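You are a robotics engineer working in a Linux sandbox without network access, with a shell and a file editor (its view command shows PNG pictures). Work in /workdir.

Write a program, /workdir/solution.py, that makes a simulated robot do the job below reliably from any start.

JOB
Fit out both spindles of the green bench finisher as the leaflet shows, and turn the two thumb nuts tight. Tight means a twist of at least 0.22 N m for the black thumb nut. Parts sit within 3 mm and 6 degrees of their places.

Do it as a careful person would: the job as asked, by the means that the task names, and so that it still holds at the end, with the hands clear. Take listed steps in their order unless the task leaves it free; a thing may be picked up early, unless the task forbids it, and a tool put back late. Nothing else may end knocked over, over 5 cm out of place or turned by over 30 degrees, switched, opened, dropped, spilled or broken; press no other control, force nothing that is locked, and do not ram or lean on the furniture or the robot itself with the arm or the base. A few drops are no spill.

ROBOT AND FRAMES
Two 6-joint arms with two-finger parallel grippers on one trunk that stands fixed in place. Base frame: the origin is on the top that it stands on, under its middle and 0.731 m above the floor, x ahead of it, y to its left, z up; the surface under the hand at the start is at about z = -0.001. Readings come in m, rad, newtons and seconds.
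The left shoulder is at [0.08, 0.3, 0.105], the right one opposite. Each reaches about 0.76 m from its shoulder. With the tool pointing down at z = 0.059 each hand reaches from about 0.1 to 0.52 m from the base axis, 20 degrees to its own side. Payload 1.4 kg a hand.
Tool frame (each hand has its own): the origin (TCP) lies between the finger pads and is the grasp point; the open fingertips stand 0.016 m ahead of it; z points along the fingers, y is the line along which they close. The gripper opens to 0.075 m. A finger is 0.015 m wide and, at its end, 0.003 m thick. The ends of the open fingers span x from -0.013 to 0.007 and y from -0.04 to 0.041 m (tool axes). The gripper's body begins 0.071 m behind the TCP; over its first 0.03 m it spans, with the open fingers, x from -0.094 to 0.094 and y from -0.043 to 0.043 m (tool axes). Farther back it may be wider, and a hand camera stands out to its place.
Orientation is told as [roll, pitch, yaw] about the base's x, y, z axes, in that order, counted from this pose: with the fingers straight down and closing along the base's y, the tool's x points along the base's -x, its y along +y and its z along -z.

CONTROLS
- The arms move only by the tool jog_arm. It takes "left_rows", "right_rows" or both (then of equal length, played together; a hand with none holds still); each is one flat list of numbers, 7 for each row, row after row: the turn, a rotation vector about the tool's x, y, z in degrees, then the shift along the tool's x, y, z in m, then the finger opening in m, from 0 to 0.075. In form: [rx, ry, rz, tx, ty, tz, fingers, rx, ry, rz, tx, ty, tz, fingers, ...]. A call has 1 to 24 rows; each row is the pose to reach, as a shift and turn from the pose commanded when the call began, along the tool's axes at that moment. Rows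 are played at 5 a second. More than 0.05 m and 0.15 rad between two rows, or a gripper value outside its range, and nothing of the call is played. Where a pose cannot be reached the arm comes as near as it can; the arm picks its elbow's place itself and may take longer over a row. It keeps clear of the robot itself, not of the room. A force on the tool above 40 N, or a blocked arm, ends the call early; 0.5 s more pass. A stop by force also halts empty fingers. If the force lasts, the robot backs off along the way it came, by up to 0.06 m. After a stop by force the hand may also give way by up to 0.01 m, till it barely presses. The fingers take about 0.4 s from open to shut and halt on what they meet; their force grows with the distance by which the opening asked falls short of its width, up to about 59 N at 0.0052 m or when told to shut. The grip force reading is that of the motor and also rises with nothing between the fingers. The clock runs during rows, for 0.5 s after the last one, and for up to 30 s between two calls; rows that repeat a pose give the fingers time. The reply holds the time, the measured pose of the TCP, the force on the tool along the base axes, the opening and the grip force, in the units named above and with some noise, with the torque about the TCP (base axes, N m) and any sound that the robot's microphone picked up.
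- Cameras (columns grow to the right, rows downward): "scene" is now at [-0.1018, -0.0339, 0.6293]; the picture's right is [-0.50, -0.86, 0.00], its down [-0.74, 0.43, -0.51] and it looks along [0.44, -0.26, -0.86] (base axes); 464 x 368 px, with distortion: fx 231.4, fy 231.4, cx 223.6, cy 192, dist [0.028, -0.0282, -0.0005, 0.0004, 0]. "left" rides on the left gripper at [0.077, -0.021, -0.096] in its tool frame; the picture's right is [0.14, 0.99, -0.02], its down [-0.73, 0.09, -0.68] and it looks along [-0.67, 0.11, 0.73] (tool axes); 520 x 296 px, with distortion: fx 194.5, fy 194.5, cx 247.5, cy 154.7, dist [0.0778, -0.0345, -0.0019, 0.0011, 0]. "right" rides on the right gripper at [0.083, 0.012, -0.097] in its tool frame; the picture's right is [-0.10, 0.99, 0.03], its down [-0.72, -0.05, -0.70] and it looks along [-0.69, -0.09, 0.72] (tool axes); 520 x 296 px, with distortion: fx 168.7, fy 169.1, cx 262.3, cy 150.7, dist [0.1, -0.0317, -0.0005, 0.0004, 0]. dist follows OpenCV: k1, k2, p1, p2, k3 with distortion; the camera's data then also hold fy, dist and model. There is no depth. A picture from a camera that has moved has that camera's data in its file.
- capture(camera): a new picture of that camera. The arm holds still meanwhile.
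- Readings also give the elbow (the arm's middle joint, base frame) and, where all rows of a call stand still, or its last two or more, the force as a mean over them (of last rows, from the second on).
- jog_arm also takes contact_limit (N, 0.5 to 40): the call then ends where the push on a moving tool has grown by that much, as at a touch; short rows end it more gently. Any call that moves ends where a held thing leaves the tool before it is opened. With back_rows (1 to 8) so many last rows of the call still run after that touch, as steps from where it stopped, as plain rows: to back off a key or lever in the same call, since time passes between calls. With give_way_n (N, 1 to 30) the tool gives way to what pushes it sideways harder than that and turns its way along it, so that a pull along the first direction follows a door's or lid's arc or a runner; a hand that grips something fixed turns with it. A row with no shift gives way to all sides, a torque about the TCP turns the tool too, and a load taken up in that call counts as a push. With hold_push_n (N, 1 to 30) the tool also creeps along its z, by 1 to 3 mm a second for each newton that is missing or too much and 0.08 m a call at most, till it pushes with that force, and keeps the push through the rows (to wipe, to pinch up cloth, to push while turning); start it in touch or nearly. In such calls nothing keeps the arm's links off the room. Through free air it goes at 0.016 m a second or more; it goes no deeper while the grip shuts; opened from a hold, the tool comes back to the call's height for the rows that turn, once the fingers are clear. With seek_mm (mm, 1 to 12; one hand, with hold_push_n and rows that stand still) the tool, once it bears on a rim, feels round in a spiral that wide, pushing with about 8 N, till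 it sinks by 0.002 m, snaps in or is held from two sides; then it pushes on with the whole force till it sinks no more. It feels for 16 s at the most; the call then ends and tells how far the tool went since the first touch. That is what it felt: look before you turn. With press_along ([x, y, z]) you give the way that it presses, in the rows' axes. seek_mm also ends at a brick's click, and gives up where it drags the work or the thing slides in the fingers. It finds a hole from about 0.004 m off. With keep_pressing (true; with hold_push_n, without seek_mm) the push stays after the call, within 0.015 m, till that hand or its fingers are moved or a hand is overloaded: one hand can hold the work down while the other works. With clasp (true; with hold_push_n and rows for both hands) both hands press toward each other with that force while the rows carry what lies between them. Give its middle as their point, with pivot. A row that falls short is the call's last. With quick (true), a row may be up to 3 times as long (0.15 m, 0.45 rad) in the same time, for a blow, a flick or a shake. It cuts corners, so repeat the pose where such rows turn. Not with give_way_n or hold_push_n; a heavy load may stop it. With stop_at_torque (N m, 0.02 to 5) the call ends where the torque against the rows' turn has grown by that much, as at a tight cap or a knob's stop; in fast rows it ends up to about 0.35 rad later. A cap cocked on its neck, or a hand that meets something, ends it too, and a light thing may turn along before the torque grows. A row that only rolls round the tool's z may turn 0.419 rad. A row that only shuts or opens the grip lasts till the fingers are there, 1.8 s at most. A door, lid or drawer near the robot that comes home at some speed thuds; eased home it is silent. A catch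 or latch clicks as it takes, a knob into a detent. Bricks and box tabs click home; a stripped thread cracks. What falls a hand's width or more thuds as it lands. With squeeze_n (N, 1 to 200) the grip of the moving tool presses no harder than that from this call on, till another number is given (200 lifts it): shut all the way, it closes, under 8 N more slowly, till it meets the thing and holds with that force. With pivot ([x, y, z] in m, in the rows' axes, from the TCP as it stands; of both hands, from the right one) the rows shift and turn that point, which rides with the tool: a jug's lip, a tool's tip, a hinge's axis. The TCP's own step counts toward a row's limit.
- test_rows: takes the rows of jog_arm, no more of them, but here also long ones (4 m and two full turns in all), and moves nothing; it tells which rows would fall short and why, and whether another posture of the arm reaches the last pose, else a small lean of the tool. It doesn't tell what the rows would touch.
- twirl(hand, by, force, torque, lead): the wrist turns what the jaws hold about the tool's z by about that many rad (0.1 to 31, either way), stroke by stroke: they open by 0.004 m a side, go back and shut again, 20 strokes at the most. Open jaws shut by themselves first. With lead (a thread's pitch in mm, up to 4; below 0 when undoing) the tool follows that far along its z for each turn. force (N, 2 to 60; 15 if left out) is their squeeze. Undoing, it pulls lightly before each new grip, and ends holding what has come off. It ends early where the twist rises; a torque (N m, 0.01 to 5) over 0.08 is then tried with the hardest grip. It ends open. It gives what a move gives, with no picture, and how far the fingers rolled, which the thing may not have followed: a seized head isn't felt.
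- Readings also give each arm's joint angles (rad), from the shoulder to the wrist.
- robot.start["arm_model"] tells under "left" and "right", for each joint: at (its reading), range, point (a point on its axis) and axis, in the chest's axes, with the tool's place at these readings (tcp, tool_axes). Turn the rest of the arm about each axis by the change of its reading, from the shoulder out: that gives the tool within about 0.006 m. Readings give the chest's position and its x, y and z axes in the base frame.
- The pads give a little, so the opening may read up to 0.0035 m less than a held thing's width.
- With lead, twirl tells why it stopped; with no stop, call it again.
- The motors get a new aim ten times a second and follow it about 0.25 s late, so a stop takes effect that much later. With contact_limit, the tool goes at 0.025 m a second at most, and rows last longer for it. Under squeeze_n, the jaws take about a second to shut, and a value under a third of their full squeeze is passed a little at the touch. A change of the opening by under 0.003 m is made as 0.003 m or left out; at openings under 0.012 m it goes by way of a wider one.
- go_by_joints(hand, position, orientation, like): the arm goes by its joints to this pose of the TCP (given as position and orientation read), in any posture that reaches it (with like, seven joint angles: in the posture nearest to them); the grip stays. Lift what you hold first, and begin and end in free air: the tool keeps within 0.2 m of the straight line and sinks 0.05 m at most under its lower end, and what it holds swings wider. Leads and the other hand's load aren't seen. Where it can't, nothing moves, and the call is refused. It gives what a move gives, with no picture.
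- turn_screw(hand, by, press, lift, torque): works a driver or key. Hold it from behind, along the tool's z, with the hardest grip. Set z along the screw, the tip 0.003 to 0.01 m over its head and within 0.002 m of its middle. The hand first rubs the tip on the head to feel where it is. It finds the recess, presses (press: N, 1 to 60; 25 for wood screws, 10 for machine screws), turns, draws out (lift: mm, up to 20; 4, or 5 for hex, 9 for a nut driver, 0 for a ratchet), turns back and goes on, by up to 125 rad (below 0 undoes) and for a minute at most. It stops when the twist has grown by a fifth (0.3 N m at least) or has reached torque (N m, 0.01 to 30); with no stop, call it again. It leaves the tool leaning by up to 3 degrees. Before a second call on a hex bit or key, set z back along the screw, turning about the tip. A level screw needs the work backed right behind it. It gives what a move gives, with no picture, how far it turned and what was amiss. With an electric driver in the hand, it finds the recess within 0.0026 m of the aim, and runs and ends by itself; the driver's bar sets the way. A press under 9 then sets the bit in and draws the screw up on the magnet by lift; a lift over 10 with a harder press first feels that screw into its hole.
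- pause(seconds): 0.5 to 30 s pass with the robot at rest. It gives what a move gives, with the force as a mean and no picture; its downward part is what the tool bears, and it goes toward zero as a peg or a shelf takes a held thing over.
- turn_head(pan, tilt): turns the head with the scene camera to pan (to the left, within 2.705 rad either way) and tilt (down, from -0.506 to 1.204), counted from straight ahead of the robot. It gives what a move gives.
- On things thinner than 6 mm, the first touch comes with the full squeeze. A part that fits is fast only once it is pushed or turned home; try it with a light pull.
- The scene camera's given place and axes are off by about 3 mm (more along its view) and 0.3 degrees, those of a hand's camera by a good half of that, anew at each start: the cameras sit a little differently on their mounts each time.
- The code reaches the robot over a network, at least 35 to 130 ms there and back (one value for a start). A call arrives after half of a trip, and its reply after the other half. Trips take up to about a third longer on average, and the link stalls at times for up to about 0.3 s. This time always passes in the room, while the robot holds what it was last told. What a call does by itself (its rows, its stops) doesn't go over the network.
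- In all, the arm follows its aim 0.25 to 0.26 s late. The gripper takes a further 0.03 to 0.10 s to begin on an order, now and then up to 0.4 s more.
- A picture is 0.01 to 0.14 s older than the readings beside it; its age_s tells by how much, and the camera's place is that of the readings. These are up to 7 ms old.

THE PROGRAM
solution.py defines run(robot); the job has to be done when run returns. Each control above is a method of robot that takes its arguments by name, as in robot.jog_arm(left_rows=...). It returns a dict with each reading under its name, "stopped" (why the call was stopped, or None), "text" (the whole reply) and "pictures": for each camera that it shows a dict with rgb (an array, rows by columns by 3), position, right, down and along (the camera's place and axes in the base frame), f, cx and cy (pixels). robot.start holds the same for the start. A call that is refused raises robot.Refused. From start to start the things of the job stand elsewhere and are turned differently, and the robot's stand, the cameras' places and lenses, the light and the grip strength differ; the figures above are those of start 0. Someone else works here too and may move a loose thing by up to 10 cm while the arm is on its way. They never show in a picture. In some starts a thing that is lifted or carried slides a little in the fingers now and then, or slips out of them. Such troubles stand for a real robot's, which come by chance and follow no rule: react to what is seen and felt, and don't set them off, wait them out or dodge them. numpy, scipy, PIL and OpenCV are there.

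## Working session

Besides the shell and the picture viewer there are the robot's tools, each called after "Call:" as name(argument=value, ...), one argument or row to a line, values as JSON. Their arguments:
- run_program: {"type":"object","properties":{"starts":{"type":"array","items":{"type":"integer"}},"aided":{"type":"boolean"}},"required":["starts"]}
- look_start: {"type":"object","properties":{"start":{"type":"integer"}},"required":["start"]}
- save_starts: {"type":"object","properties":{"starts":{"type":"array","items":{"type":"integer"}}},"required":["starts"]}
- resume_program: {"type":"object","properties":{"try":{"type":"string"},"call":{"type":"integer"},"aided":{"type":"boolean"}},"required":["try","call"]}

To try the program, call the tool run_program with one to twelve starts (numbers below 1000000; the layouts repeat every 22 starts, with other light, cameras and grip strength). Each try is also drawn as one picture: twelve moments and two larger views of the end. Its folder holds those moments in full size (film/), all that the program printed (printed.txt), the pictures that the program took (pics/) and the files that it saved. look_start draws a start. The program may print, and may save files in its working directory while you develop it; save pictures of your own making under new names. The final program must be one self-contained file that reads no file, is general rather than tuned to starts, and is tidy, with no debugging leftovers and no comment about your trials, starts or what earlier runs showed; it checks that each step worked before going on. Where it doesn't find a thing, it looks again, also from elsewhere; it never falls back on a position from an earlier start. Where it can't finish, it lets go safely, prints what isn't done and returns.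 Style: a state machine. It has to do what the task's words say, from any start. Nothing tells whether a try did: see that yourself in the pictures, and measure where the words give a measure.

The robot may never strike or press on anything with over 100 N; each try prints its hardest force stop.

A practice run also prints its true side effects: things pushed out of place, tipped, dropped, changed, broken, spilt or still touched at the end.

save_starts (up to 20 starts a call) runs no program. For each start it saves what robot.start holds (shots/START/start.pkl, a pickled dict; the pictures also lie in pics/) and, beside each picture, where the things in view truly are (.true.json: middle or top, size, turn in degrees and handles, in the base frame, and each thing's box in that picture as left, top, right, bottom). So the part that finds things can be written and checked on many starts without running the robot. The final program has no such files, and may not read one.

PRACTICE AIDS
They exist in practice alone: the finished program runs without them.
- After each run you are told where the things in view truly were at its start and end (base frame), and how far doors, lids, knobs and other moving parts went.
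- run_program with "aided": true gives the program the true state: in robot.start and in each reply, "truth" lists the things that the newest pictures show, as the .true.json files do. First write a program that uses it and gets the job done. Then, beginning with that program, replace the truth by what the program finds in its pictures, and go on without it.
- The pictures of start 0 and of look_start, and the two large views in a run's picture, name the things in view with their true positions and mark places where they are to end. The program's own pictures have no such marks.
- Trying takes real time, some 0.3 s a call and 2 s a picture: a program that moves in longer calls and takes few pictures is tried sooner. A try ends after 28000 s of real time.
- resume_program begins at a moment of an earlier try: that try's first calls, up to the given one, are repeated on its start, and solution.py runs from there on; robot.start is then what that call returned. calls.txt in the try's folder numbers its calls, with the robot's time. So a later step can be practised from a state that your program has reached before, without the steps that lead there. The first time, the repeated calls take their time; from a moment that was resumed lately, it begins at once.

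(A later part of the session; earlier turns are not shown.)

```bash
cd /workdir; ls runs/051_start7014 runs/051_start7014/pics; cat runs/051_start7014/printed.txt; cat src/c_bench.py
```

```text
runs/051_start7014:
calls.txt
film
film.png
pics
printed.txt
solution.py

runs/051_start7014/pics:
000_left.json
000_left.png
000_right.json
000_right.png
000_scene.json
000_scene.png
008_scene.json
008_scene.png
010_scene.json
010_scene.png
012_scene.json
012_scene.png
Trouble in prepare: the finisher is not in sight
Stopped, as the finisher is not in sight. Not done: the flange on the left spindle, the flange on the right spindle, the black brush on the right spindle, the red drum on the left spindle, the mop on the right spindle, the spacer on the left spindle, the spacer on the right spindle, the yellow drum on the left spindle, the brown brush on the right spindle, the spacer on the left spindle, the brass disc on the left spindle, the flange on the left spindle, the flange on the right spindle, the thumb nut on the left spindle, the thumb nut on the right spindle.
# ---------------------------------------------------------------- the bench

# The finisher in its own frame, before the common scale.
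BODY = np.array([0.110, 0.256, 0.050])
SCREWS = lattice([-0.043, 0.043], [-0.1175, 0.1175], [0.051]).reshape(-1, 3)
SPINDLES = np.array([[0.0, 0.072, 0.0], [0.0, -0.072, 0.0]])
COLLAR, THREAD, TIP, SHAFT_RADIUS = 0.058, 0.175, 0.200, 0.0053
LEAFLET_LEAN, LEAFLET_LENGTH = 0.48, 0.30
CLUTTER_HEIGHT = 0.045
TOPPLING_BANK = 0.95

# A mark's point `local` lies in the plane through the camera that has this `normal`, in the camera's axes.
Sighting = namedtuple("Sighting", "view local normal spread")


class Mark:
    """Something on the table, or at the height `floor` over it, whose place is fitted to its sightings."""

    floor = 0.0

    def __init__(self, place, yaw=0.0):
        self.pose = np.array([place[0], place[1], yaw])
        self.sightings = []

    def sight(self, view, local, point, across=None, pixels=0.3):
        """Notes that the mark's point `local` shows at `point`; with `across`, in that direction only."""
        ray = unit((point - view.position) @ view.axes)
        first = unit(np.cross(ray, [0, 1, 0])) if across is None else across @ view.axes
        spread = np.hypot(pixels / view.focal[0], 0.0004 / norm(point - view.position))
        for normal in [first, np.cross(ray, first)] if across is None else [first]:
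            self.sightings.append(Sighting(view, local, normal, spread))


class Part(Mark):
    """A part that lies on its face. The hand has one of its `headings`, its `bank`, and leaves it at its `lean`, if any."""

    headings, bank, lean = np.arange(0, 2 * np.pi, 0.07), 0.0, None

    def __init__(self, place, kind=None, floor=0.0):
        super().__init__(place)
        self.ballots, self.votes = [], dict.fromkeys(KINDS, 0.0)
        self.floor, self.misses, self.present = floor, 0, True
        self.vote([(kind, place, 2.0)] if kind else [])

    def left_at(self, place):
        return Part(place, self.kind)

    def vote(self, ballots):
        """Counts ballots (kind, place, weight). Those from different sides agree only on a kind of the right height."""
        self.ballots += ballots
        for kind in KINDS:
            own = np.array([[*place[:2], weight] for voted, place, weight in self.ballots if voted == kind]).reshape(-1, 3)
            agreement = 1 / (1 + (norm(own[:, None, :2] - own[:, :2], axis=2) / 0.005) ** 2)
            self.votes[kind] = np.max(agreement @ own[:, 2], initial=0.0)

    @property
    def kind(self):
        return max(KINDS, key=self.votes.get)

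    @property
    def belief(self):
        return self.votes[self.kind] * 0.5 ** self.misses


class Fallen(Mark):
    """A part on its rim, with its axis toward its yaw, or tipped from there by `bank` on the open lower finger.

    Its `kind` has the sizes that it shows to fingers which take it by its faces; `flat` is its true kind.
    """

    lean = 0.0

    def __init__(self, flat, place, yaw=0.0, score=1.0, bank=0.0):
        super().__init__(place, yaw)
        self.flat, self.score, self.bank, self.present = flat, score, bank, True
        depth = flat.radius - flat.grip / 2
        height = depth + (2 * flat.radius - depth) * np.cos(bank) + (flat.height / 2 + 0.006) * np.sin(bank)
        self.kind = flat._replace(radius=np.hypot(flat.radius, flat.height / 2), height=height,
                                  grip=flat.height / 2, wall=2 * depth, give=flat.give + flat.height - flat.tread)

    @property
    def headings(self):
        return Part.headings if self.bank else self.pose[2] + np.array([-np.pi, np.pi]) / 2

    def left_at(self, place):
        return Fallen(self.flat, place, bank=TOPPLING_BANK)


class Cornered(Fallen):
    """A part on its rim whose faces the fingers cannot get at. They take it anyhow, and leave it on its rim."""

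    headings, lean = Part.headings, None

    def __init__(self, flat, place, score=1.0):
        super().__init__(flat, place, score=score)
        self.kind = self.kind._replace(grip=self.kind.radius, wall=2 * flat.radius,
                                       give=flat.give + 2.1 * self.kind.radius - flat.tread)

    def left_at(self, place):
        return type(self)(self.flat, place)


class Inverted(Cornered):
    """A part that is held upside down. The hand leans over to stand it on its rim, from where it is toppled anew."""

    lean = 0.8


class Bench:
    """All that is known of the table and the things on it, and of the errors of the arms and cameras."""

    def __init__(self, rigs):
        self.rigs = rigs
        self.table, self.scale = -0.005, 1.0
        self.views, self.parts, self.fallen = [], [], []
        self.finisher = self.leaflet = self.rack = self.clutter = None
        self.stacks = ([], [])

    # -------- where things are

    def locate(self, mark, local):
        return np.array([*mark.pose[:2], self.table]) + self.scale * (local + UP * mark.floor) @ rot(2, mark.pose[2]).T

    def top(self, part):
        return self.locate(part, UP * part.kind.height)

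    def spindle(self, side, height=TIP):
        return self.locate(self.finisher, SPINDLES[side] + UP * height)

    def seat(self, side):
        """Where the next part comes to rest on a spindle."""
        return self.spindle(side, COLLAR + sum(kind.height for kind in self.stacks[side]))

    def loose(self, kind=None, belief=0.6):
        """The parts that lie on the table, the surest first."""
        found = [p for p in self.parts if p.present and p.belief >= belief and kind in (None, p.kind)]
        return sorted(found, key=lambda part: -part.belief)

    def body(self):
        return Box(self.locate(self.finisher, UP * BODY / 2), rot(2, self.finisher.pose[2]), BODY * self.scale / 2)

    def shape(self, kind, top):
        return [Post(top, kind.grip * self.scale)] + (
            [Post(top - UP * kind.wall * self.scale, kind.radius * self.scale)] if kind.grip < kind.radius else [])

    def stack(self, side, kinds=None):
        """The parts on a spindle, as obstacles."""
        kinds = kinds or self.stacks[side]
        tops = COLLAR + np.cumsum([kind.height for kind in kinds])
        return [post for kind, top in zip(kinds, tops) for post in self.shape(kind, self.spindle(side, top))]

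    def bounds(self):
        """The wall behind the leaflet, and the back of the next work place on the left."""
        axes = rot(2, self.finisher.pose[2])
        return [Box(self.leaflet.middle + axes @ middle, axes, np.ones(3)) for middle in ([1.12, 0, 0], [0.88, 1.48, 0])]

    # -------- fitting

    def adjust(self, rounds=4):
        """Fits the errors of the rigs, the table's height, the scale and all places to the sightings."""
        marks = [mark for mark in [self.finisher] + self.parts if mark.sightings]
        sightings = [sighting for mark in marks for sighting in mark.sightings]
        if not sightings:
            return
        names = list(self.rigs)
        views = sorted(dict.fromkeys(s.view for s in sightings), key=lambda view: names.index(view.camera))
        states = {name: np.array([view.state for view in views if view.camera == name]) for name in names}
        rigs = {name: rig for name, rig in self.rigs.items() if len(states[name])}
        of_view = np.array([views.index(s.view) for s in sightings])
        of_mark = np.repeat(np.arange(len(marks)), [len(mark.sightings) for mark in marks])
        local = np.array([UP * marks[m].kind.height if s.local is None else s.local for m, s in zip(of_mark, sightings)])
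        normal = np.array([s.normal / s.spread for s in sightings])
        spread = np.concatenate([[0.004, 0.04]] + [rig.SPREAD.ravel() for rig in rigs.values()])
        ends = np.cumsum([2] + [rig.SPREAD.size for rig in rigs.values()])

        def misfit(values, poses):
            cameras = [rig.camera(states[name], values[:, a:b].reshape((-1, 1) + rig.SPREAD.shape))
                       for (name, rig), a, b in zip(rigs.items(), ends, ends[1:])]
            position, axes = (np.concatenate(column, axis=1)[:, of_view] for column in zip(*cameras))
            points = poses[..., of_mark, :] * [1, 1, 0] + UP * (values[:, None, :1] - 0.005)
            points = points + (1 + values[:, None, 1:2]) * apply(rot(2, poses[..., of_mark, 2]), local)
            return np.sum(unit(points - position) * apply(axes, normal), axis=-1)

        values = np.concatenate([[self.table + 0.005, self.scale - 1]] + [rig.errors.ravel() for rig in rigs.values()])
        poses, count = np.array([mark.pose for mark in marks]), len(values)
        for tolerance in np.geomspace(rounds ** 2 / 3, 2.0, rounds):
            tried = misfit(values + 1e-6 * np.eye(count + 1, count, -1), poses)
            slopes = np.zeros((len(sightings), count + poses.size))
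            slopes[:, :count] = (tried[1:] - tried[0]).T / 1e-6
            for k, moved in enumerate(misfit(values[None], poses + 1e-6 * np.eye(3)[:, None])):
                slopes[np.arange(len(sightings)), count + 3 * of_mark + k] = (moved - tried[0]) / 1e-6
            weighted = slopes.T / (1 + (tried[0] / tolerance) ** 2)
            stiffness = np.concatenate([spread ** -2, np.full(poses.size, 0.05 ** -2)])
            pull = stiffness * np.concatenate([values, np.zeros(poses.size)])
            step = np.linalg.solve(weighted @ slopes + np.diag(stiffness), weighted @ tried[0] + pull)
            values, poses = values - step[:count], poses - step[count:].reshape(-1, 3)
        self.table, self.scale = values[0] - 0.005, values[1] + 1
        for rig, a, b in zip(rigs.values(), ends, ends[1:]):
            rig.errors = values[a:b].reshape(rig.SPREAD.shape)
        for mark, pose in zip(marks, poses):
            mark.pose = pose
        for view in self.views:
            self.place(view)

    def place(self, view):
        rig = self.rigs[view.camera]
        view.position, view.axes = rig.camera(view.state, rig.errors)

    # -------- reading pictures

    def mask(self, view, floor=0.0):
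        """Marks what hides the table, or the finisher's top, in a view, and notes the table's tone there."""
        for box in filter(None, (None if floor else self.body(), self.leaflet)):
            view.cover(box.cloud())
        for side in (0, 1):
            for post in self.stack(side) + [Post(self.spindle(side), SHAFT_RADIUS)]:
                view.cover(np.linspace(self.spindle(side, COLLAR), post.top, 8)[:, None] + spokes(16) * post.radius)
        self.note_table_tone(view)

    def note_table_tone(self, view):
        points = PLAN[::5, ::5].reshape(-1, 3) + UP * self.table
        points = points[(points[:, 0] > 0.1) & (points[:, 1] > -0.6) & (points[:, 1] < 0.2)]
        points = points[view.shows(points) & (unit(view.position - points)[:, 2] > 0.35)]
        view.table_tone = np.median(tone(view.sample(points) if len(points) > 20 else view.rgb.reshape(-1, 3)), axis=0)

    def detect(self, view, floor=0.0):
        """The verdicts on everything in a view that looks like a part lying on the table, or on the finisher's top."""
        level = self.table + floor * self.scale
        grid = lattice(np.arange(-0.02, 0.72, 0.0015), np.arange(-0.78, 0.34, 0.0015), [level + 0.018])
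        usable = view.shows(grid) & (unit(view.position - grid)[..., 2] > 0.45)
        if floor:
            usable &= self.body().distance(grid) < 0.019
        if usable.sum() < 500:
            return []
        window = ndimage.find_objects(ndimage.maximum_filter(usable, 41 if floor else 1).astype(int))[0]
        found = [judge(view, point, level, self.scale)
                 for point in ring_candidates(view, grid[window], usable[window], self.scale)]
        kept = []
        for verdicts in sorted(filter(None, found), key=lambda v: -max(score for score, _ in v.values())):
            kind = max(verdicts, key=lambda k: verdicts[k][0])
            score, top = verdicts[kind]
            if score > 0.33 and all(norm((top - other)[:2]) > 0.8 * (kind.radius + k.radius) for k, other, _ in kept):
                kept.append((kind, top, verdicts))
        return kept

    def absorb(self, view, doubt=0.012):
        """Takes in a view whose camera may be off by `doubt` on the table: updates the parts and all errors."""
        clear = view.free.copy()
        if view not in self.views:
            self.views.append(view)
        if doubt > 0.02:
            self.mask(view)
            for part, top, _ in self.match(view, doubt):
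                if part:
                    part.sight(view, None, top)
            self.adjust(8)
            self.forget(view)
            view.free = clear.copy()
        self.sight_finisher(view)
        self.mask(view)
        seen = []
        for part, top, verdicts in self.match(view, min(doubt, 0.012)):
            if part is None:
                part = Part(top)
                self.parts.append(part)
            sharpness = min(2.0, 0.004 / view.grain(top))
            part.vote([(kind, place, max(score - 0.25, 0) * sharpness) for kind, (score, place) in verdicts.items()])
            score, top = verdicts.get(part.kind, (0.3, top))
            part.sight(view, None, top, pixels=0.18 / max(score, 0.1))
            part.misses = 0
            seen.append(part)
        for part in self.loose(belief=0):
            if part not in seen and self.in_plain_view(view, part):
                part.misses += 1
                part.present = part.belief > 0.05
        view.free = clear
        self.adjust()
        self.merge_doubles()
        return seen

    def merge_doubles(self):
        parts = self.loose(belief=0)
        for k, part in enumerate(parts):
            for surer in parts[:k]:
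                if part.present and surer.present and norm(part.pose[:2] - surer.pose[:2]) < 0.018:
                    surer.vote(part.ballots)
                    surer.sightings += part.sightings
                    surer.misses = min(surer.misses, part.misses)
                    part.present, part.sightings = False, []

    def forget(self, view):
        for mark in [self.finisher] + self.parts:
            mark.sightings = [sighting for sighting in mark.sightings if sighting.view is not view]

    def in_plain_view(self, view, part):
        top = self.top(part)
        return (view.camera != "scene" and unit(view.position - top)[2] > 0.65
                and view.shows(top + spokes(12) * part.kind.face * [[[0.3]], [[1.2]]]).all())

    def match(self, view, doubt):
        """Pairs what a view shows with the known parts, allowing for one common shift."""
        found, known = self.detect(view), self.loose(belief=0)
        if not found or not known:
            return [(None, top, verdicts) for _, top, verdicts in found]
        tops = [self.top(part) for part in known]
        shifts = np.array([[view.slide(top, other[2]) - other for other in tops] for _, top, _ in found])
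        alike = np.array([[part.kind in verdicts or part.belief < 1 for part in known] for _, _, verdicts in found])
        near = np.vstack([shifts[alike & (norm(shifts, axis=2) < doubt)], np.zeros(3)])
        support = np.exp(-(norm(near[:, None] - near, axis=2) / (0.25 * doubt)) ** 2).sum(axis=1)
        gaps = np.where(alike, norm(shifts - near[support.argmax()], axis=2), 1.0)
        return [(known[row.argmin()] if row.min() < 0.006 + 0.2 * doubt else None, top, verdicts)
                for row, (_, top, verdicts) in zip(gaps, found)]

    def sight_finisher(self, view):
        """Notes where a view shows the finisher's four screws."""
        steps = np.arange(-14, 15) * 0.0008
        for local in SCREWS:
            grid = self.locate(self.finisher, local + lattice(steps, steps, [0.0]))
            if view.shows(grid).all() and unit(view.position - grid[14, 14])[2] > 0.5:
                pale = np.log(view.sample(grid) @ [0.5, 0, 0.5] + 12)
                soft = ndimage.gaussian_filter(pale, 2.0)
                around = [ndimage.shift(soft, 8 * way[:2], order=1, mode="nearest") for way in spokes(8)]
                spot = (soft - np.max(around, axis=0))[7:-7, 7:-7]
                if spot.max() > 0.08:
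                    i, j = np.unravel_index(spot.argmax(), spot.shape)
                    window = np.s_[i + 2:i + 13, j + 2:j + 13]
                    weight = np.maximum(soft[window] - soft[i + 7, j + 7] + 0.6 * spot.max(), 0)
                    self.finisher.sight(view, local, np.tensordot(weight, grid[window]) / weight.sum())

    def find_finisher(self):
        """Fits the finisher's outline to the green in the views; tells whether it is there."""
        area = PLAN[90:310, 60:470]
        for view in self.views:
            self.note_table_tone(view)
        levels = [self.mosaic(area + UP * (self.table + z)) @ [0, -0.75, 0.5] for z in (0.008, BODY[2])]
        green = np.clip(ndimage.grey_closing(np.minimum(*levels), 7) / 0.04 - 2.2, -1, 1).astype(np.float32)
        offsets = lattice(*[np.arange(-80, 81) * CELL] * 2, [0.0])
        best = (0.0,)
        for yaw, scale in lattice(np.arange(-0.3, 0.301, 0.015), np.arange(0.92, 1.09, 0.02)).reshape(-1, 2):
            outline = np.clip(0.5 - Box(0, rot(2, yaw), BODY * scale / 2).distance(offsets) / CELL, 0, 1)
            fit = cv2.filter2D(green, -1, outline)
            if fit.max() > max(best[0], 0.3 * outline.sum()):
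                best = fit.max(), Mark(area.reshape(-1, 3)[fit.argmax()], yaw), scale
        if best[0]:
            _, self.finisher, self.scale = best
        return best[0] > 0

    def mosaic(self, grid):
        """The tones on a level grid, counted from the table's, as most views agree on them."""
        layers = [np.where((view.shows(grid) & (unit(view.position - grid)[..., 2] > 0.5))[..., None],
                           tone(view.sample(grid)) - view.table_tone, np.inf) for view in self.views]
        layers = np.sort(layers, axis=0)
        middle = np.take_along_axis(layers, np.maximum(np.isfinite(layers).sum(axis=0)[None] - 1, 0) // 2, axis=0)[0]
        return np.where(np.isfinite(middle), middle, 0.0)

    def find_edge(self, heading, reaches, span, contrast):
        """The straight edge on the table, seen from the finisher toward `heading`, with the greatest contrast."""
        best = (-np.inf,)
        for yaw in self.finisher.pose[2] + heading + np.arange(-0.12, 0.121, 0.015):
            grid = self.locate(self.finisher, 0 * UP) + lattice(reaches, span, [0.0]) @ rot(2, yaw).T
            tones = self.mosaic(grid)
            step = contrast((tones[3:] + tones[2:-1] - tones[1:-2] - tones[:-3]) / 2).mean(axis=1)
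            if step.max() > best[0]:
                best = step.max(), grid[step.argmax() + 1:step.argmax() + 3].mean(axis=(0, 1)), rot(2, yaw)
        return best[1:]

    def find_surroundings(self):
        """Finds the leaflet behind the finisher, the rack beyond the table's right edge and the clutter."""
        foot, axes = self.find_edge(0, np.arange(0.085, 0.19, CELL), np.arange(-0.14, 0.141, 0.01),
                                    lambda step: np.clip(step[..., 0], -0.5, 0.5))
        span = np.arange(-0.32, 0.321, 0.004)
        strips = self.mosaic(foot + lattice([-0.008, -0.005, 0.004, 0.006], span, [0.0]) @ axes.T)[..., 0]
        paper = np.cumsum(np.clip(strips[2:].mean(axis=0) - strips[:2].mean(axis=0), 0, 0.4) - 0.2)
        ends = span[[paper[:len(span) // 2].argmin(), len(span) // 2 + paper[len(span) // 2:].argmax()]]
        half = np.array([0.004, np.ptp(ends) / 2 + 0.002, LEAFLET_LENGTH / 2])
        axes = axes @ rot(1, LEAFLET_LEAN)
        self.leaflet = Box(foot + axes @ [half[0], ends.mean() + 0.002, half[2]], axes, half)

        edge, axes = self.find_edge(-np.pi / 2, np.arange(0.30, 0.42, CELL), np.arange(-0.3, 0.2, 0.015),
                                    lambda step: np.clip(step[..., 1] + step[..., 2], -0.4, 0.4))
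        self.rack = Box(edge + axes[:, 0] * 0.515, axes, np.array([0.5, 2.0, 2.0]))

        grid = PLAN[::2, ::2] + UP * (self.table + 0.012)
        tones = self.mosaic(grid)
        odd = (tones[..., 1] + tones[..., 2] > 0.25) | (tones[..., 0] < -0.8)
        odd &= (grid - self.locate(self.finisher, 0 * UP)) @ self.body().axes[:, 1] > 0.2
        odd &= (grid - self.leaflet.middle) @ self.leaflet.axes[:, 1] > half[1] + 0.02 - (grid[..., 0] < foot[0] - 0.03)
        for part in self.loose():
            odd &= Post(self.top(part) + UP, part.kind.radius * self.scale).distance(grid) > 0.006
        odd = ndimage.binary_opening(ndimage.binary_closing(odd), iterations=3)
        self.clutter = Clutter(ndimage.distance_transform_edt(~odd) * 2 * CELL - CELL, self.table + CLUTTER_HEIGHT)

    def review(self):
        """Reads all pictures again, now that the cameras' errors and the scale are known."""
        self.parts = [part for part in self.parts if part.present]
        for part in self.parts:
            earlier, part.ballots = part.ballots, []
            part.vote([(kind, place, 0.1 * weight) for kind, place, weight in earlier])
        for view in self.views:
            self.forget(view)
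            self.absorb(view)


class Clutter(namedtuple("Clutter", "aside top")):
    """Other things on the table, as a map of the level distance from them."""

    def distance(self, points):
        cell = np.rint((points[..., :2] - PLAN[0, 0, :2]) / (2 * CELL)).astype(int)
        cell = np.clip(cell, 0, np.array(self.aside.shape) - 1)
        return np.maximum(self.aside[cell[..., 0], cell[..., 1]], points[..., 2] - self.top)
```

```bash
cd /workdir; cat src/e_job.py
```

```text
# ---------------------------------------------------------------- planning grasps

APPROACH = np.array([0.0, 0.012, 0.025, 0.04, 0.055, 0.07])
ALL_LEANS = np.arange(-0.65, 0.91, 0.05)


class Grasp(namedtuple("Grasp", "merit room arm part lean turn way opening direct", defaults=[False])):
    """`way` points from the part to where the hand comes from; `room` is the least gap to other things on that way.

    A `direct` grasp takes the part to its spindle, any other to a better place on the table.
    """

    def offsets(self, distances):
        """Shifts along the way; from under a toppling part the fingers first draw back level."""
        level = np.minimum(distances, 0.025 if self.part.bank else 0.0)
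        return np.multiply.outer(distances, self.way) - np.multiply.outer(level, self.way * UP)


def pinch(lean):
    """The point between the fingertips, in tool axes, through which a held part's axis runs."""
    return np.multiply.outer(lean, [0.006, 0.0, 0.0]) + [0.0005, 0.0, 0.012]


def pinch_depth(kind, scale):
    """How far under a part's top the fingertips hold it."""
    return min(kind.wall * scale - 0.0058, 0.5 * kind.wall * scale)


class Strategist:
    """Decides which part to take, how to hold it, and where to leave it on the way."""

    def __init__(self, bench, arms, planner):
        self.bench, self.arms, self.planner = bench, arms, planner
        self.fitter = arms["right"]
        self.tried = []

    def grasp_path(self, grasp, top, distances):
        """Joint angles at these distances along the grasp's way from a part whose top lies at `top`."""
        point = top - UP * pinch_depth(grasp.part.kind, self.bench.scale)
        return grasp.arm.reach(pinch(grasp.lean), point + grasp.offsets(distances), grasp.turn)

    def plan_grasp(self, arm, part, leans, obstacles=None, roll=0.0):
        """The best grasp of a part with one of these leans, with the wrist rolled near to `roll` if there is a choice."""
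        obstacles = obstacles or self.planner.obstacles(arm, [part])
        heading, lean, slant = lattice(part.headings, leans, [0, 1]).reshape(-1, 3).T
        turn, top = attitude(heading, lean, part.bank), self.bench.top(part)
        way = np.where(slant[:, None] + part.bank, -turn[..., 2], UP)
        opening = min(WIDE, 2 * part.kind.grip * self.bench.scale + 0.013)
        q = self.grasp_path(Grasp(0, 0, arm, part, lean, turn, way, opening), top, APPROACH)
        cost = 0.0004 * (np.abs(q[0, :, 4]) + np.abs(q[0, :, 5] - roll)) + 0.006 * np.abs(lean - lean.clip(-0.4, 0.5))
        for tried in self.tried:
            if tried.part is part and tried.arm is arm:
                cost += 0.006 * np.exp(-np.sum((turn - tried.turn) ** 2, axis=(1, 2)) / 0.3)
        easy = (arm.chain.slack(q) > 0.05) & (q[..., ELBOW] > 0.2) & (part.bank * q[..., SHOULDER] > -0.4)
        good = np.flatnonzero(easy.all(axis=0) & (lean > slant - 0.7))
        if not len(good):
            return Grasp(-1.0, -1.0, arm, part, *[None] * 4)
        room = self.planner.clearance(arm, q[0, good], obstacles, opening)
        good = good[np.argsort(cost[good] - np.minimum(room, 0.02))[:60]]
        room = self.planner.clearance(arm, q[:, good].reshape(-1, 6), obstacles, opening).reshape(len(q), -1)
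        least = room.min(axis=0)
        merit = np.minimum(least, 0.008) + 0.2 * np.minimum(least, 0.02) + 0.05 * room.mean(axis=0) - cost[good]
        best = good[merit.argmax()]
        return Grasp(merit.max(), least[merit.argmax()], arm, part, lean[best], turn[best], way[best], opening)

    def plan_shift(self, part, depth=2):
        """The grasp with which to move a part to a better place, or first another part that is in its way."""
        grasp = self.plan_grasp(self.fitter, part, ALL_LEANS)
        if grasp.room < 0.005 or grasp.lean > 0.72:
            grasp = max(grasp, self.plan_grasp(self.arms["left"], part, ALL_LEANS), key=lambda g: g.merit)
        if grasp.room > 0.005 or not depth:
            return grasp
        arm, bench, planner = grasp.arm, self.bench, self.planner
        free = self.plan_grasp(arm, part, ALL_LEANS, planner.obstacles(arm, [part, *bench.parts]))
        if free.room < grasp.room + 0.001:
            return grasp
        path = self.grasp_path(free, bench.top(part), APPROACH)
        blocker = min((other for other in bench.loose() if other is not part), key=lambda other: planner.clearance(
            arm, path, bench.shape(other.kind, bench.top(other)), free.opening).min())
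        return max(grasp, self.plan_shift(blocker, depth - 1), key=lambda g: g.merit)

    def plan_fetch(self, parts, side):
        """The grasp that takes one of these like parts straight to a spindle, or else a shift that prepares for it."""
        lean, roll = self.carrying_pose(parts[0].kind, side)
        grasp = max((self.plan_grasp(self.fitter, part, [lean], roll=roll) for part in parts), key=lambda g: g.merit)
        if grasp.room > 0.005 and grasp.merit > 0.002:
            return grasp._replace(direct=True)
        return max(map(self.plan_shift, parts), key=lambda g: g.merit)

    def hemmed_in(self):
        """The parts behind the finisher that are harder to get at once the spindles are full."""
        bench, arm, found = self.bench, self.fitter, []
        now = self.planner.obstacles(arm, bench.parts)
        later = now + [post for side in (0, 1) for post in bench.stack(side, [k for k, s in STEPS if s == side])]
        for part in bench.loose():
            if part.pose[0] > bench.finisher.pose[0]:
                room = self.plan_grasp(arm, part, ALL_LEANS[::2], later).room
                if room < 0.006 and self.plan_grasp(arm, part, ALL_LEANS[::2], now).room > room + 0.001:
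                    found.append(part)
        return found

    def free_spot(self, arm, held):
        """The grasp with which this arm can leave its load where the fitting arm can take it for a spindle."""
        bench, on_rim = self.bench, isinstance(held, Fallen)
        kind = held.flat if on_rim else held.kind
        places = lattice(np.arange(0.12, 0.46, 0.015), np.arange(-0.62, 0.16, 0.015), [bench.table]).reshape(-1, 3)
        room = np.min([obstacle.distance(places) for obstacle in self.planner.obstacles(self.fitter)], axis=0) - kind.radius
        room = np.minimum(room, bench.rack.distance(places) - 0.09)
        merit = np.minimum(room, 0.05) - 0.02 * norm(places - arm.pose()[0], axis=1)
        merit -= 0.3 * np.maximum(np.abs(norm((places - self.fitter.chain.base)[:, :2], axis=1) - 0.3) - 0.1, 0)
        carrying = min(self.carrying_pose(kind, side)[0] for side in {side for wanted, side in STEPS if wanted == kind})
        spots = []
        for place in places[np.argsort(-merit + (room < 0.012))[:60:3]]:
            left = held.left_at(place)
            grasp = self.plan_grasp(arm, left, [arm.load.lean if left.lean is None else left.lean])
            later = self.plan_grasp(self.fitter, Part(place, kind), [carrying])
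            spots.append((min(grasp.room - 0.01 * on_rim, later.room - 0.004), grasp))
            if spots[-1][0] > 0.006:
                break
        grasp = max(spots, key=lambda spot: spot[0])[1]
        if grasp.room < -0.005:
            raise Trouble(f"there is no free place for the {kind.name}")
        return grasp

    def work_heights(self, kind, side):
        """The highest, middle and lowest height of the fingertips over the spindle's tip while they put a part on."""
        bench = self.bench
        below = kind.height * bench.scale - pinch_depth(kind, bench.scale)
        return np.linspace(HOVER + below, max(bench.seat(side)[2] - bench.spindle(side)[2] + below, -0.12), 3)

    def spindle_turn(self, kind, side, lean):
        """The tool's best axes for putting a part on a spindle, their margin, and the wrist's roll."""
        arm, planner = self.fitter, self.planner
        turns = attitude(np.arange(0, 2 * np.pi, 0.05), lean)
        q = arm.reach(pinch(lean), self.bench.spindle(side) + UP * self.work_heights(kind, side)[:, None, None], turns)
        slack = arm.chain.slack(q).min(axis=0)
        good = slack >= min(slack.max(), 0.03)
        room = planner.clearance(arm, q[:, good].reshape(-1, 6), planner.obstacles(arm, but_side=side), WIDE)
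        margin = np.minimum(8 * room.reshape(3, -1).min(axis=0), slack[good])
        return turns[good][margin.argmax()], margin.max(), q[0, good][margin.argmax(), 5]

    def carrying_pose(self, kind, side):
        """The least backward lean at which the wrist can lift a part over a spindle, and the wrist's roll there."""
        for lean in np.arange(-0.38, -0.66, -0.03):
            _, margin, roll = self.spindle_turn(kind, side, lean)
            if margin > 0.06:
                break
        return lean, roll


# ---------------------------------------------------------------- the job

# Views for the survey, in the terms of Chain.posture, with the azimuth counted from the finisher's.
TOURS = {"right": ((-0.5, 0.22, 0.25, -2.5, -0.65), (0.2, 0.21, 0.24, -2.5, -0.65), (0.9, 0.25, 0.25, -2.4, -0.6),
                   (0.65, 0.42, 0.25, -2.2, -0.6), (0.15, 0.41, 0.265, -2.2, -0.65), (-0.25, 0.41, 0.265, -2.2, -0.65),
                   (0.0, 0.2, 0.22, 0.0, 0.35), (0.7, 0.3, 0.15, 1.2, 0.1), (0.6, 0.42, 0.25, 2.2, -0.6),
                   (-0.1, 0.4, 0.265, 2.2, -0.65), (-0.55, 0.41, 0.25, 2.2, -0.6), (-0.7, 0.24, 0.2, 2.3, -0.5)),
         "left": ((-0.1, 0.3, 0.25, 2.3, -0.6), (0.2, 0.4, 0.25, 2.2, -0.6), (0.1, 0.36, 0.17, 0.0, 0.2),
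                  (-0.1, 0.36, 0.25, -2.3, -0.6), (0.35, 0.42, 0.25, -2.2, -0.6))}

SEARCHED = lattice(np.arange(0.02, 0.69, 0.025), np.arange(-0.74, 0.3, 0.025), [0.01]).reshape(-1, 3)

HOVER = 0.014
NUT_LEAN, NUT_PITCH = 0.55, 0.002
TIGHT = 0.42  # N m beyond the joints' friction: nearly twice what is asked, as the reading is rough


class Job:
    """The state machine: each state is a method that returns the next state, or None at the end."""

    def __init__(self, robot):
        self.robot = robot
        self.arms = {hand: Arm(robot, hand) for hand in ("right", "left")}
        self.arm = self.arms["right"]
        self.bench = Bench({"scene": Mast(), **{hand: arm.rig for hand, arm in self.arms.items()}})
        self.planner = Planner(self.bench, self.arms)
        self.strategist = Strategist(self.bench, self.arms, self.planner)
        self.grasp = self.turn = self.tip = self.viewpoint = self.slack_nut = None
        self.to_shift, self.to_feel, self.leads, self.way_out, self.spindle_errors = [], [], [], [], defaultdict(list)
        self.felt_on = self.nut_started = False
        self.sought, self.suspicion = set(), np.full(len(SEARCHED), 0.01)
        self.nut_height = 0.012
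        self.searches = self.troubles = self.picks = self.retakes = 0

    def run(self):
        state = self.prepare
        while state:
            try:
                state = state()
            except (Trouble, ValueError, self.robot.Refused) as trouble:
                state = self.react(state, trouble)

    @property
    def steps_left(self):
        return [(kind, side) for k, (kind, side) in enumerate(STEPS)
                if sum(other == side for _, other in STEPS[:k]) >= len(self.bench.stacks[side])]

    @property
    def missing(self):
        return Counter(kind for kind, _ in self.steps_left) - Counter(part.kind for part in self.bench.loose())

    # -------- looking round

    def look(self, camera, opening=None):
        view = View(camera, self.robot.capture(camera=camera)["pictures"][camera])
        view.state = self.bench.rigs[camera].state(view, self.arm.sense)
        self.bench.place(view)
        for arm in self.arms.values():
            position, turn = arm.pose()
            for cloud in gripper_clouds(opening or arm.width):
                view.cover(position + cloud @ turn.T)
            if camera == "scene":
                joints = arm.chain.skeleton(arm.q)[0]
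                for ends in zip(joints, joints[1:]):
                    view.cover(np.linspace(*ends, 8)[:, None] + 0.035 * lattice(*[[-1, 1]] * 3).reshape(-1, 3))
        return view

    def prepare(self):
        """Draws both hands back, clear of all that may stand on the table, and finds the finisher."""
        bench = self.bench
        for arm in self.arms.values():
            arm.lift(0.25)
            arm.follow(np.linspace(arm.q, arm.rest, 10))
        for pan in (-0.45, -0.1, -0.8):
            self.robot.turn_head(pan=pan, tilt=0.95)
            bench.views.append(self.look("scene"))
            if bench.find_finisher():
                break
        else:
            raise Trouble("the finisher is not in sight")
        behind_arm = self.arm.chain.base[1] + 0.06 - bench.finisher.pose[1]
        if behind_arm > 0:
            for azimuth, height, lean in ((-1.3, 0.26, 0.5), (-1.45, 0.12, 0.0)):
                self.arm.follow(np.linspace(self.arm.q, self.arm.chain.posture([azimuth, 0.17, height, 0, lean, 0]), 10))
                bench.views.append(self.look("scene"))
            bench.find_finisher()
        for view in bench.views:
            bench.absorb(view)
        bench.find_surroundings()
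        return self.survey

    def survey(self):
        """Looks at the bench from all round, which also tells the errors of the arm's readings."""
        arm, bench, planner = self.arm, self.bench, self.planner
        for azimuth, distance, *rest in TOURS[arm.hand]:
            options = arm.chain.posture([[0.8 * arm.azimuth(bench.finisher.pose) + azimuth + 0.06 * k,
                                          distance - 0.008 * k, *rest, 0] for k in range(7)])
            good = (planner.clearance(arm, options, planner.obstacles(arm)) > 0.027) & (arm.chain.slack(options) > 0.03)
            if good.any():
                planner.travel(arm, options[good.argmax()])
                bench.absorb(self.look(arm.hand), doubt=0.07)
        if arm is self.strategist.fitter:
            bench.find_finisher()
            bench.find_surroundings()
            bench.review()
            bench.find_surroundings()
            self.to_shift = self.strategist.hemmed_in()
        arm.surveyed = True
        return self.choose

    def lose(self, place):
        """Lets the search for a missing part begin round the place where it was last."""
        self.suspicion = np.maximum(0.5 * self.suspicion, 0.01) + np.exp(-(norm((SEARCHED - place)[:, :2], axis=1) / 0.11) ** 2)
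        self.searches = 0

    def write_off(self, part, reason):
        """Has a part looked for anew; returns the trouble to raise."""
        part.present = False
        self.lose(self.bench.top(part))
        return Trouble(f"the {part.kind.name} {reason}")

    def outlooks(self, points):
        """Free postures of the arm, its camera's place in each, and how well the points show from there (0 to 1)."""
        arm, bench, planner = self.arm, self.bench, self.planner
        places = lattice(np.arange(-1.4, 1.5, 0.15), [0.2, 0.28, 0.36, 0.42, 0.48]).reshape(-1, 2)
< truncated lines 276-495 >
...expected = arm.place_of(arm.load.top)
        top, score = find_close(view, expected, kind, self.bench.scale, 0.02, np.arange(-0.01, 0.0061, 0.002))
        DEBUG("  load", score, arm.load.top * 1e3, (top - position) @ turn * 1e3, overlay(self, view, top, [(top, arm.load.kind.face * self.bench.scale)], arm.load.kind.name, 45, 2))
        distinct = score > 0.32 + 10 * norm(top - expected)
        offset = top - arm.place_of(pinch(arm.load.lean)) - UP * pinch_depth(kind, self.bench.scale)
        if distinct and kind == NUT and offset[2] < (-0.005 if NUT in self.sought else -0.0075):
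            self.grasp = self.grasp._replace(part=Inverted(NUT, top))
            raise Trouble("the thumb nut's knob is under its collar")
        if score > 0.3:
            arm.load = arm.load._replace(top=(top - position) @ turn)
        if self.retakes < 3 and (not distinct or norm(offset[:2]) > 0.012):
            self.retakes += 1
            raise Trouble(f"the {kind.name} does not lie level between the fingertips")

    def mouth(self):
        """The lower end of the held part's hole, in tool axes."""
        load = self.arm.load
        return load.top - load.axis * load.kind.height * self.bench.scale

    def over_tip(self, heights):
        return self.arm.reach(self.mouth(), self.tip + np.multiply.outer(heights, UP), self.turn)

    def depth(self):
        return self.tip[2] - self.arm.place_of(self.mouth())[2]

    def lower(self, depth, pace):
        """Lowers the held part along the spindle; tells whether it followed."""
        self.arm.follow(self.over_tip(-np.r_[self.depth():depth:pace, depth]))
        self.check_grip()
        return self.depth() > depth - 0.007

    def held_sideways(self):
        """Wiggles the held part under a light push; tells whether the spindle keeps it from following to the sides."""
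        arm, turn = self.arm, self.arm.pose()[1]
        places = arm.place_of(self.mouth())[None]
        for way in [*spokes(3), 0 * UP]:
            middle = np.array([*places[0, :2], places[:, 2].min() - 0.001])
            arm.follow(arm.reach(self.mouth(), middle + np.outer([0.004, 0.008], way), turn))
            places = np.vstack([places, arm.place_of(self.mouth())])
        DEBUG("   sideways", norm((places - places[0])[1:, :2], axis=1) * 1e3, (places - places[0])[1:, 2] * 1e3, TRUE(self, NUT))
        return norm((places - places[0])[:, :2], axis=1).max() < 0.004

    def carry(self):
        arm, (kind, side) = self.arm, self.steps_left[0]
        self.turn, _, roll = self.strategist.spindle_turn(kind, side, arm.load.lean)
        errors = self.spindle_errors[side, roll > 0][-3:]
        self.tip = self.bench.spindle(side) + np.sum(errors, axis=0) / (len(errors) + 0.5)
        self.viewpoint, self.felt_on = self.over_tip(HOVER), False
        self.planner.travel(arm, self.viewpoint)
        self.check_grip()
        return self.thread

    def thread(self):
        """Dips the part onto the spindle's tip, each time where the hole most likely is, until it goes on."""
        arm, (kind, side) = self.arm, self.steps_left[0]
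        places = self.tip + lattice(*[np.arange(-0.009, 0.0091, 0.0002)] * 2, [0.0])
        odds = (1 + (norm(places - self.tip, axis=2) / 0.0025) ** 2) ** -2.5
        touches = []
        for attempt in range(20):
            if attempt % 4 == 0:
                self.inspect_load()
            target = places.reshape(-1, 3)[ndimage.gaussian_filter(odds, 3).argmax()].copy()
            target[2] = np.median(touches[-5:] or target[2])
            arm.settle(self.over_tip(0.007 + max(target[2] - self.tip[2], 0)))
            arm.take_aim(self.mouth(), target)
            self.tip = np.array([*arm.place_of(self.mouth(), arm.landing(self.mouth(), target[2]))[:2], self.tip[2]])
            self.way_out = self.over_tip(np.r_[-0.16:HOVER:0.015, HOVER])
            arm.dip(self.mouth(), target[2] - 0.008)
            self.check_grip()
            reached = arm.place_of(self.mouth())
            DEBUG("   try", *((p - self.bench.spindle(side)) * 1e3 for p in (target, self.tip, reached)), (arm.aim - arm.q)[1] * 1e3, TRUE(self, kind))
            if reached[2] < target[2] - 0.0035 and (self.held_sideways() if kind == NUT else self.lower(0.019, 0.003)):
                self.felt_on = True
                return self.slide_down
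            for missed in (self.tip, reached):
                odds *= 1 - 0.65 * np.exp(-(norm((places - missed)[..., :2], axis=2) / 0.0011) ** 4)
            touches.append(reached[2])
            self.back_out()
            self.tip[:2] = target[:2]
        self.to_feel = [(last, side) for last in self.bench.stacks[side][-1:]]
        raise Trouble(f"the {kind.name} does not go onto its spindle")

    def slide_down(self):
        """Takes the part down to its seat. Where it binds, the hand tilts it this way and that, or lets it slide alone."""
        kind, side = self.steps_left[0]
        deepest = self.depth() + 0.005 if kind == NUT else np.ptp(self.strategist.work_heights(kind, side)) - HOVER
        tilts = [Rotation.from_rotvec(way * 0.07 * unit(self.turn[:, axis] * [1, 1, 0])).as_matrix() @ self.turn
                 for axis in (1, 0) for way in (1, -1)]
        while tilts:
            depth = min(deepest, self.depth() + 0.03)
            if not self.lower(depth, 0.005 if depth < 0.05 else 0.01) and self.depth() < depth - 0.012:
                DEBUG("   stuck", depth * 1e3, self.depth() * 1e3, TRUE(self, kind))
                self.turn = tilts.pop(0)
            elif depth == deepest:
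                break
        else:
            self.to_feel = [(kind, side)]
        self.let_go()
        self.back_out()
        return self.verify

    def verify(self):
        """Looks down the spindle. The part's colour has to show there, and its outline too unless it was felt to go on."""
        bench, (kind, side) = self.bench, self.steps_left[0]
        self.planner.travel(self.arm, self.viewpoint)
        view = self.look(self.arm.hand)
        bench.note_table_tone(view)
        top = bench.spindle(side) + UP * 0.011 if kind == NUT else bench.seat(side) + UP * kind.height * bench.scale
        seen, score = find_close(view, top, kind, bench.scale, 0.006, [0.0])
        tones = [tone_at(view, face_ring(seen, kind, bench.scale, share)) for share in (0.3, 0.5)]
        misfit = max(min(tone_misfit(face + [shade, 0, 0], kind.top) for shade in (0, 0.25)) for face in tones)
        DEBUG("   on", score, misfit, (seen - top) * 1e3, keep('on', view, side, list(bench.stacks[side]), self.tip, top, bench.scale))
        if misfit > 4.3 or shows_green(view, seen, kind, bench.scale) or not self.felt_on and (misfit > 3 or score < 0.33):
            self.lose(top)
            raise Trouble(f"the {kind.name} is not on its spindle")
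        if score > 0.45:
            self.spindle_errors[side, self.viewpoint[5] > 0].append(seen - top)
        bench.stacks[side].append(kind)
        self.retakes = 0
        if kind == NUT:
            self.slack_nut, self.nut_height, self.nut_started = side, 0.012, False
        return self.choose

    def feel_spindle(self):
        """Feels whether a part has caught on the step under its spindle's thread; if so, it is taken off again."""
        arm, bench, (kind, side) = self.arm, self.bench, self.to_feel.pop()
        if bench.seat(side)[2] > bench.spindle(side, THREAD + 0.003)[2]:
            return self.choose
        lean, depth = self.strategist.carrying_pose(kind, side)[0], pinch_depth(kind, bench.scale)
        turn = self.strategist.spindle_turn(kind, side, lean)[0]
        tops = np.linspace(bench.spindle(side, THREAD + kind.height), bench.spindle(side, TIP + kind.height) + UP * HOVER, 6)
        path = arm.reach(pinch(lean), tops - UP * depth, turn)
        self.planner.travel(arm, path[-1], 2 * kind.grip * bench.scale + 0.016)
        self.way_out = path
        arm.follow(path[::-1])
        arm.settle(path[0])
        arm.grip(0.0, squeeze_n=kind.squeeze)
        arm.load = Load(kind, pinch(lean) + depth * UP @ turn, UP @ turn)
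        DEBUG("   feel", kind.name, arm.width * 1e3, TRUE(self, kind))
        if self.holds():
            if bench.stacks[side][-1:] == [kind]:
                bench.stacks[side].pop()
            self.to_feel = [(last, side) for last in bench.stacks[side][-1:]]
            self.grasp = self.grasp._replace(part=Part(tops[0], kind))
            raise Trouble(f"the {kind.name} has caught on its spindle")
        self.let_go()
        self.back_out()
        return self.choose

    # -------- turning a nut tight

    def at_nut(self, headings, heights=0.0):
        """Joint angles with the fingertips round the slack nut's knob, the hand turned about the spindle."""
        arm, bench = self.arm, self.bench
        knob = bench.seat(self.slack_nut) + UP * (self.nut_height - NUT.height * bench.scale)
        return arm.reach(pinch(NUT_LEAN), knob + np.multiply.outer(heights, UP), attitude(arm.azimuth(knob) + headings, NUT_LEAN))

    def widest_stroke(self):
        """The headings, in the order of a tightening stroke, through which the hand can turn about the nut."""
        arm, planner, headings = self.arm, self.planner, np.linspace(1.2, -1.2, 19)
        q = self.at_nut(headings)
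        room = planner.clearance(arm, q, planner.obstacles(arm, but_side=self.slack_nut), 0.05)
        runs, count = ndimage.label((arm.chain.slack(q) > 0.07) & (room > 0.008))
        if not count:
            raise Trouble("no room to turn the thumb nut")
        return headings[runs == 1 + np.bincount(runs)[1:].argmax()]

    def grip_nut(self, squeeze):
        """Shuts the fingers on the nut's knob; if they meet the wider flange under it, the next grip is set higher."""
        self.arm.grip(0.0, squeeze_n=squeeze)
        excess = self.arm.width - 2 * NUT.grip * self.bench.scale
        if abs(excess) > 0.0055:
            if excess < -0.015 and not self.nut_started:
                self.lose(self.bench.spindle(self.slack_nut))
                self.bench.stacks[self.slack_nut].pop()
                self.slack_nut = None
            raise Trouble("the thumb nut is not between the fingers")
        self.nut_started = True
        if excess > 0.001:
            self.nut_height = min(self.nut_height + 0.002, 0.018)

    def run_nut_down(self):
        """Turns the nut stroke by stroke, in a grip that slips long before the thread could strip, till it is seated."""
        arm, stroke = self.arm, self.widest_stroke()
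        opening, middle = 2 * NUT.grip * self.bench.scale + 0.014, np.median(stroke)
        self.planner.travel(arm, self.at_nut(middle, 0.04), opening)
        self.way_out = self.at_nut(middle, [0.01, 0.025, 0.04])
        arm.follow([*self.at_nut(middle, [0.03, 0.02, 0.01]), *self.at_nut(stroke[stroke >= middle][::-1])])
        twists = []
        for _ in range(int(75 / np.ptp(stroke))):
            arm.settle(self.at_nut(stroke[0]), 0.003)
            self.grip_nut(18)
            path = self.at_nut(stroke, (stroke - stroke[0]) * NUT_PITCH / (2 * np.pi))
            aims, width = arm.leading(path), arm.width
            stopped = arm.play(aims[:3]) or arm.play(aims[2:], stop_at_torque=0.2) or arm.width < width - 0.003
            twists.append(arm.twist)
            DEBUG("   stroke", arm.twist * 100, arm.width * 1e3, TRUE(self, NUT), stopped or None)
            arm.grip(opening)
            if stopped or twists[-1] > min(np.median(twists) + 0.13, 0.35):
                arm.renew_aim()
                here = stroke[norm(path - arm.q, axis=1).argmin()]
                arm.follow(self.at_nut(np.linspace(here, min(middle + 0.5, stroke[0]), 12)))
                return self.tighten
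            arm.follow(self.at_nut(stroke[::-1]))
        raise Trouble("the thumb nut does not come to its seat")

    def tighten(self):
        """Turns the seated nut on in small steps, in a hard grip, until the twist is well above what is asked."""
        arm, stroke = self.arm, self.widest_stroke()
        opening, heading = arm.opening, min(np.median(stroke) + 0.5, stroke[0])
        idle = []
        for heading in heading - np.array([0.15, 0.2, 0.25]):
            arm.follow(self.at_nut(np.array([heading + 0.025, heading])))
            idle.append(arm.twist)
        self.grip_nut(50)
        lead, tight = arm.aim - self.at_nut(heading), False
        for heading in np.arange(heading - 0.035, max(heading - 0.9, stroke[-1]), -0.035):
            before = arm.twist
            arm.command([self.at_nut(heading) + lead] * 2)
            tight = (before + arm.twist) / 2 - np.mean(idle) > TIGHT
            DEBUG("   tighten", arm.twist * 100, np.mean(idle) * 100, TRUE(self, NUT))
            if tight:
                break
        arm.play([self.at_nut(heading + 0.04) + lead])
        arm.grip(opening)
        self.way_out = self.at_nut(heading, [0.01, 0.025, 0.04])
        if tight:
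            self.slack_nut = None
        self.back_out()
        return self.choose

    # -------- the end, and what goes wrong

    def finish(self):
        self.planner.travel(self.arm, self.arm.rest, WIDE)
        print("Both spindles are fitted out and both thumb nuts are tight.")

    def react(self, state, trouble):
        print(f"Trouble in {state.__name__}: {trouble}")
        self.troubles += 1
        if state == self.leave:
            return None
        if self.troubles > 30 or not self.bench.rack:
            return self.give_up(trouble)
        return self.recover_at_spindle if state in (self.thread, self.slide_down) else self.recover

    def recover(self):
        """Frees the hand, and lets the search begin where a part has left it."""
        arm = self.arm
        if arm.load:
            arm.grip(arm.opening)
            if not self.holds():
                self.lose(arm.pose()[0])
                self.let_go()
        elif arm.opening == 0:
            arm.grip(max(0.05, arm.width + 0.013))
        arm.renew_aim()
        self.back_out()
        return self.set_down if arm.load else self.choose if arm.surveyed else self.survey

    def recover_at_spindle(self):
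        """A part that has left the hand over its spindle may have fallen onto it."""
        self.recover()
        return self.set_down if self.arm.load else self.verify

    def give_up(self, reason):
        undone = [f"the {kind.name} on the {SIDES[side]} spindle" for kind, side in self.steps_left]
        if self.slack_nut is not None:
            undone.insert(0, f"tightening the {SIDES[self.slack_nut]} thumb nut")
        print(f"Stopped, as {reason}. Not done: {', '.join(undone) or 'drawing the hand back'}.")
        return self.leave

    def leave(self):
        """Lays down what the hand holds and draws it back."""
        if self.bench.rack:
            if self.recover() == self.set_down:
                self.set_down()
            self.planner.travel(self.arm, self.arm.rest)


def run(robot):
    Job(robot).run()
```

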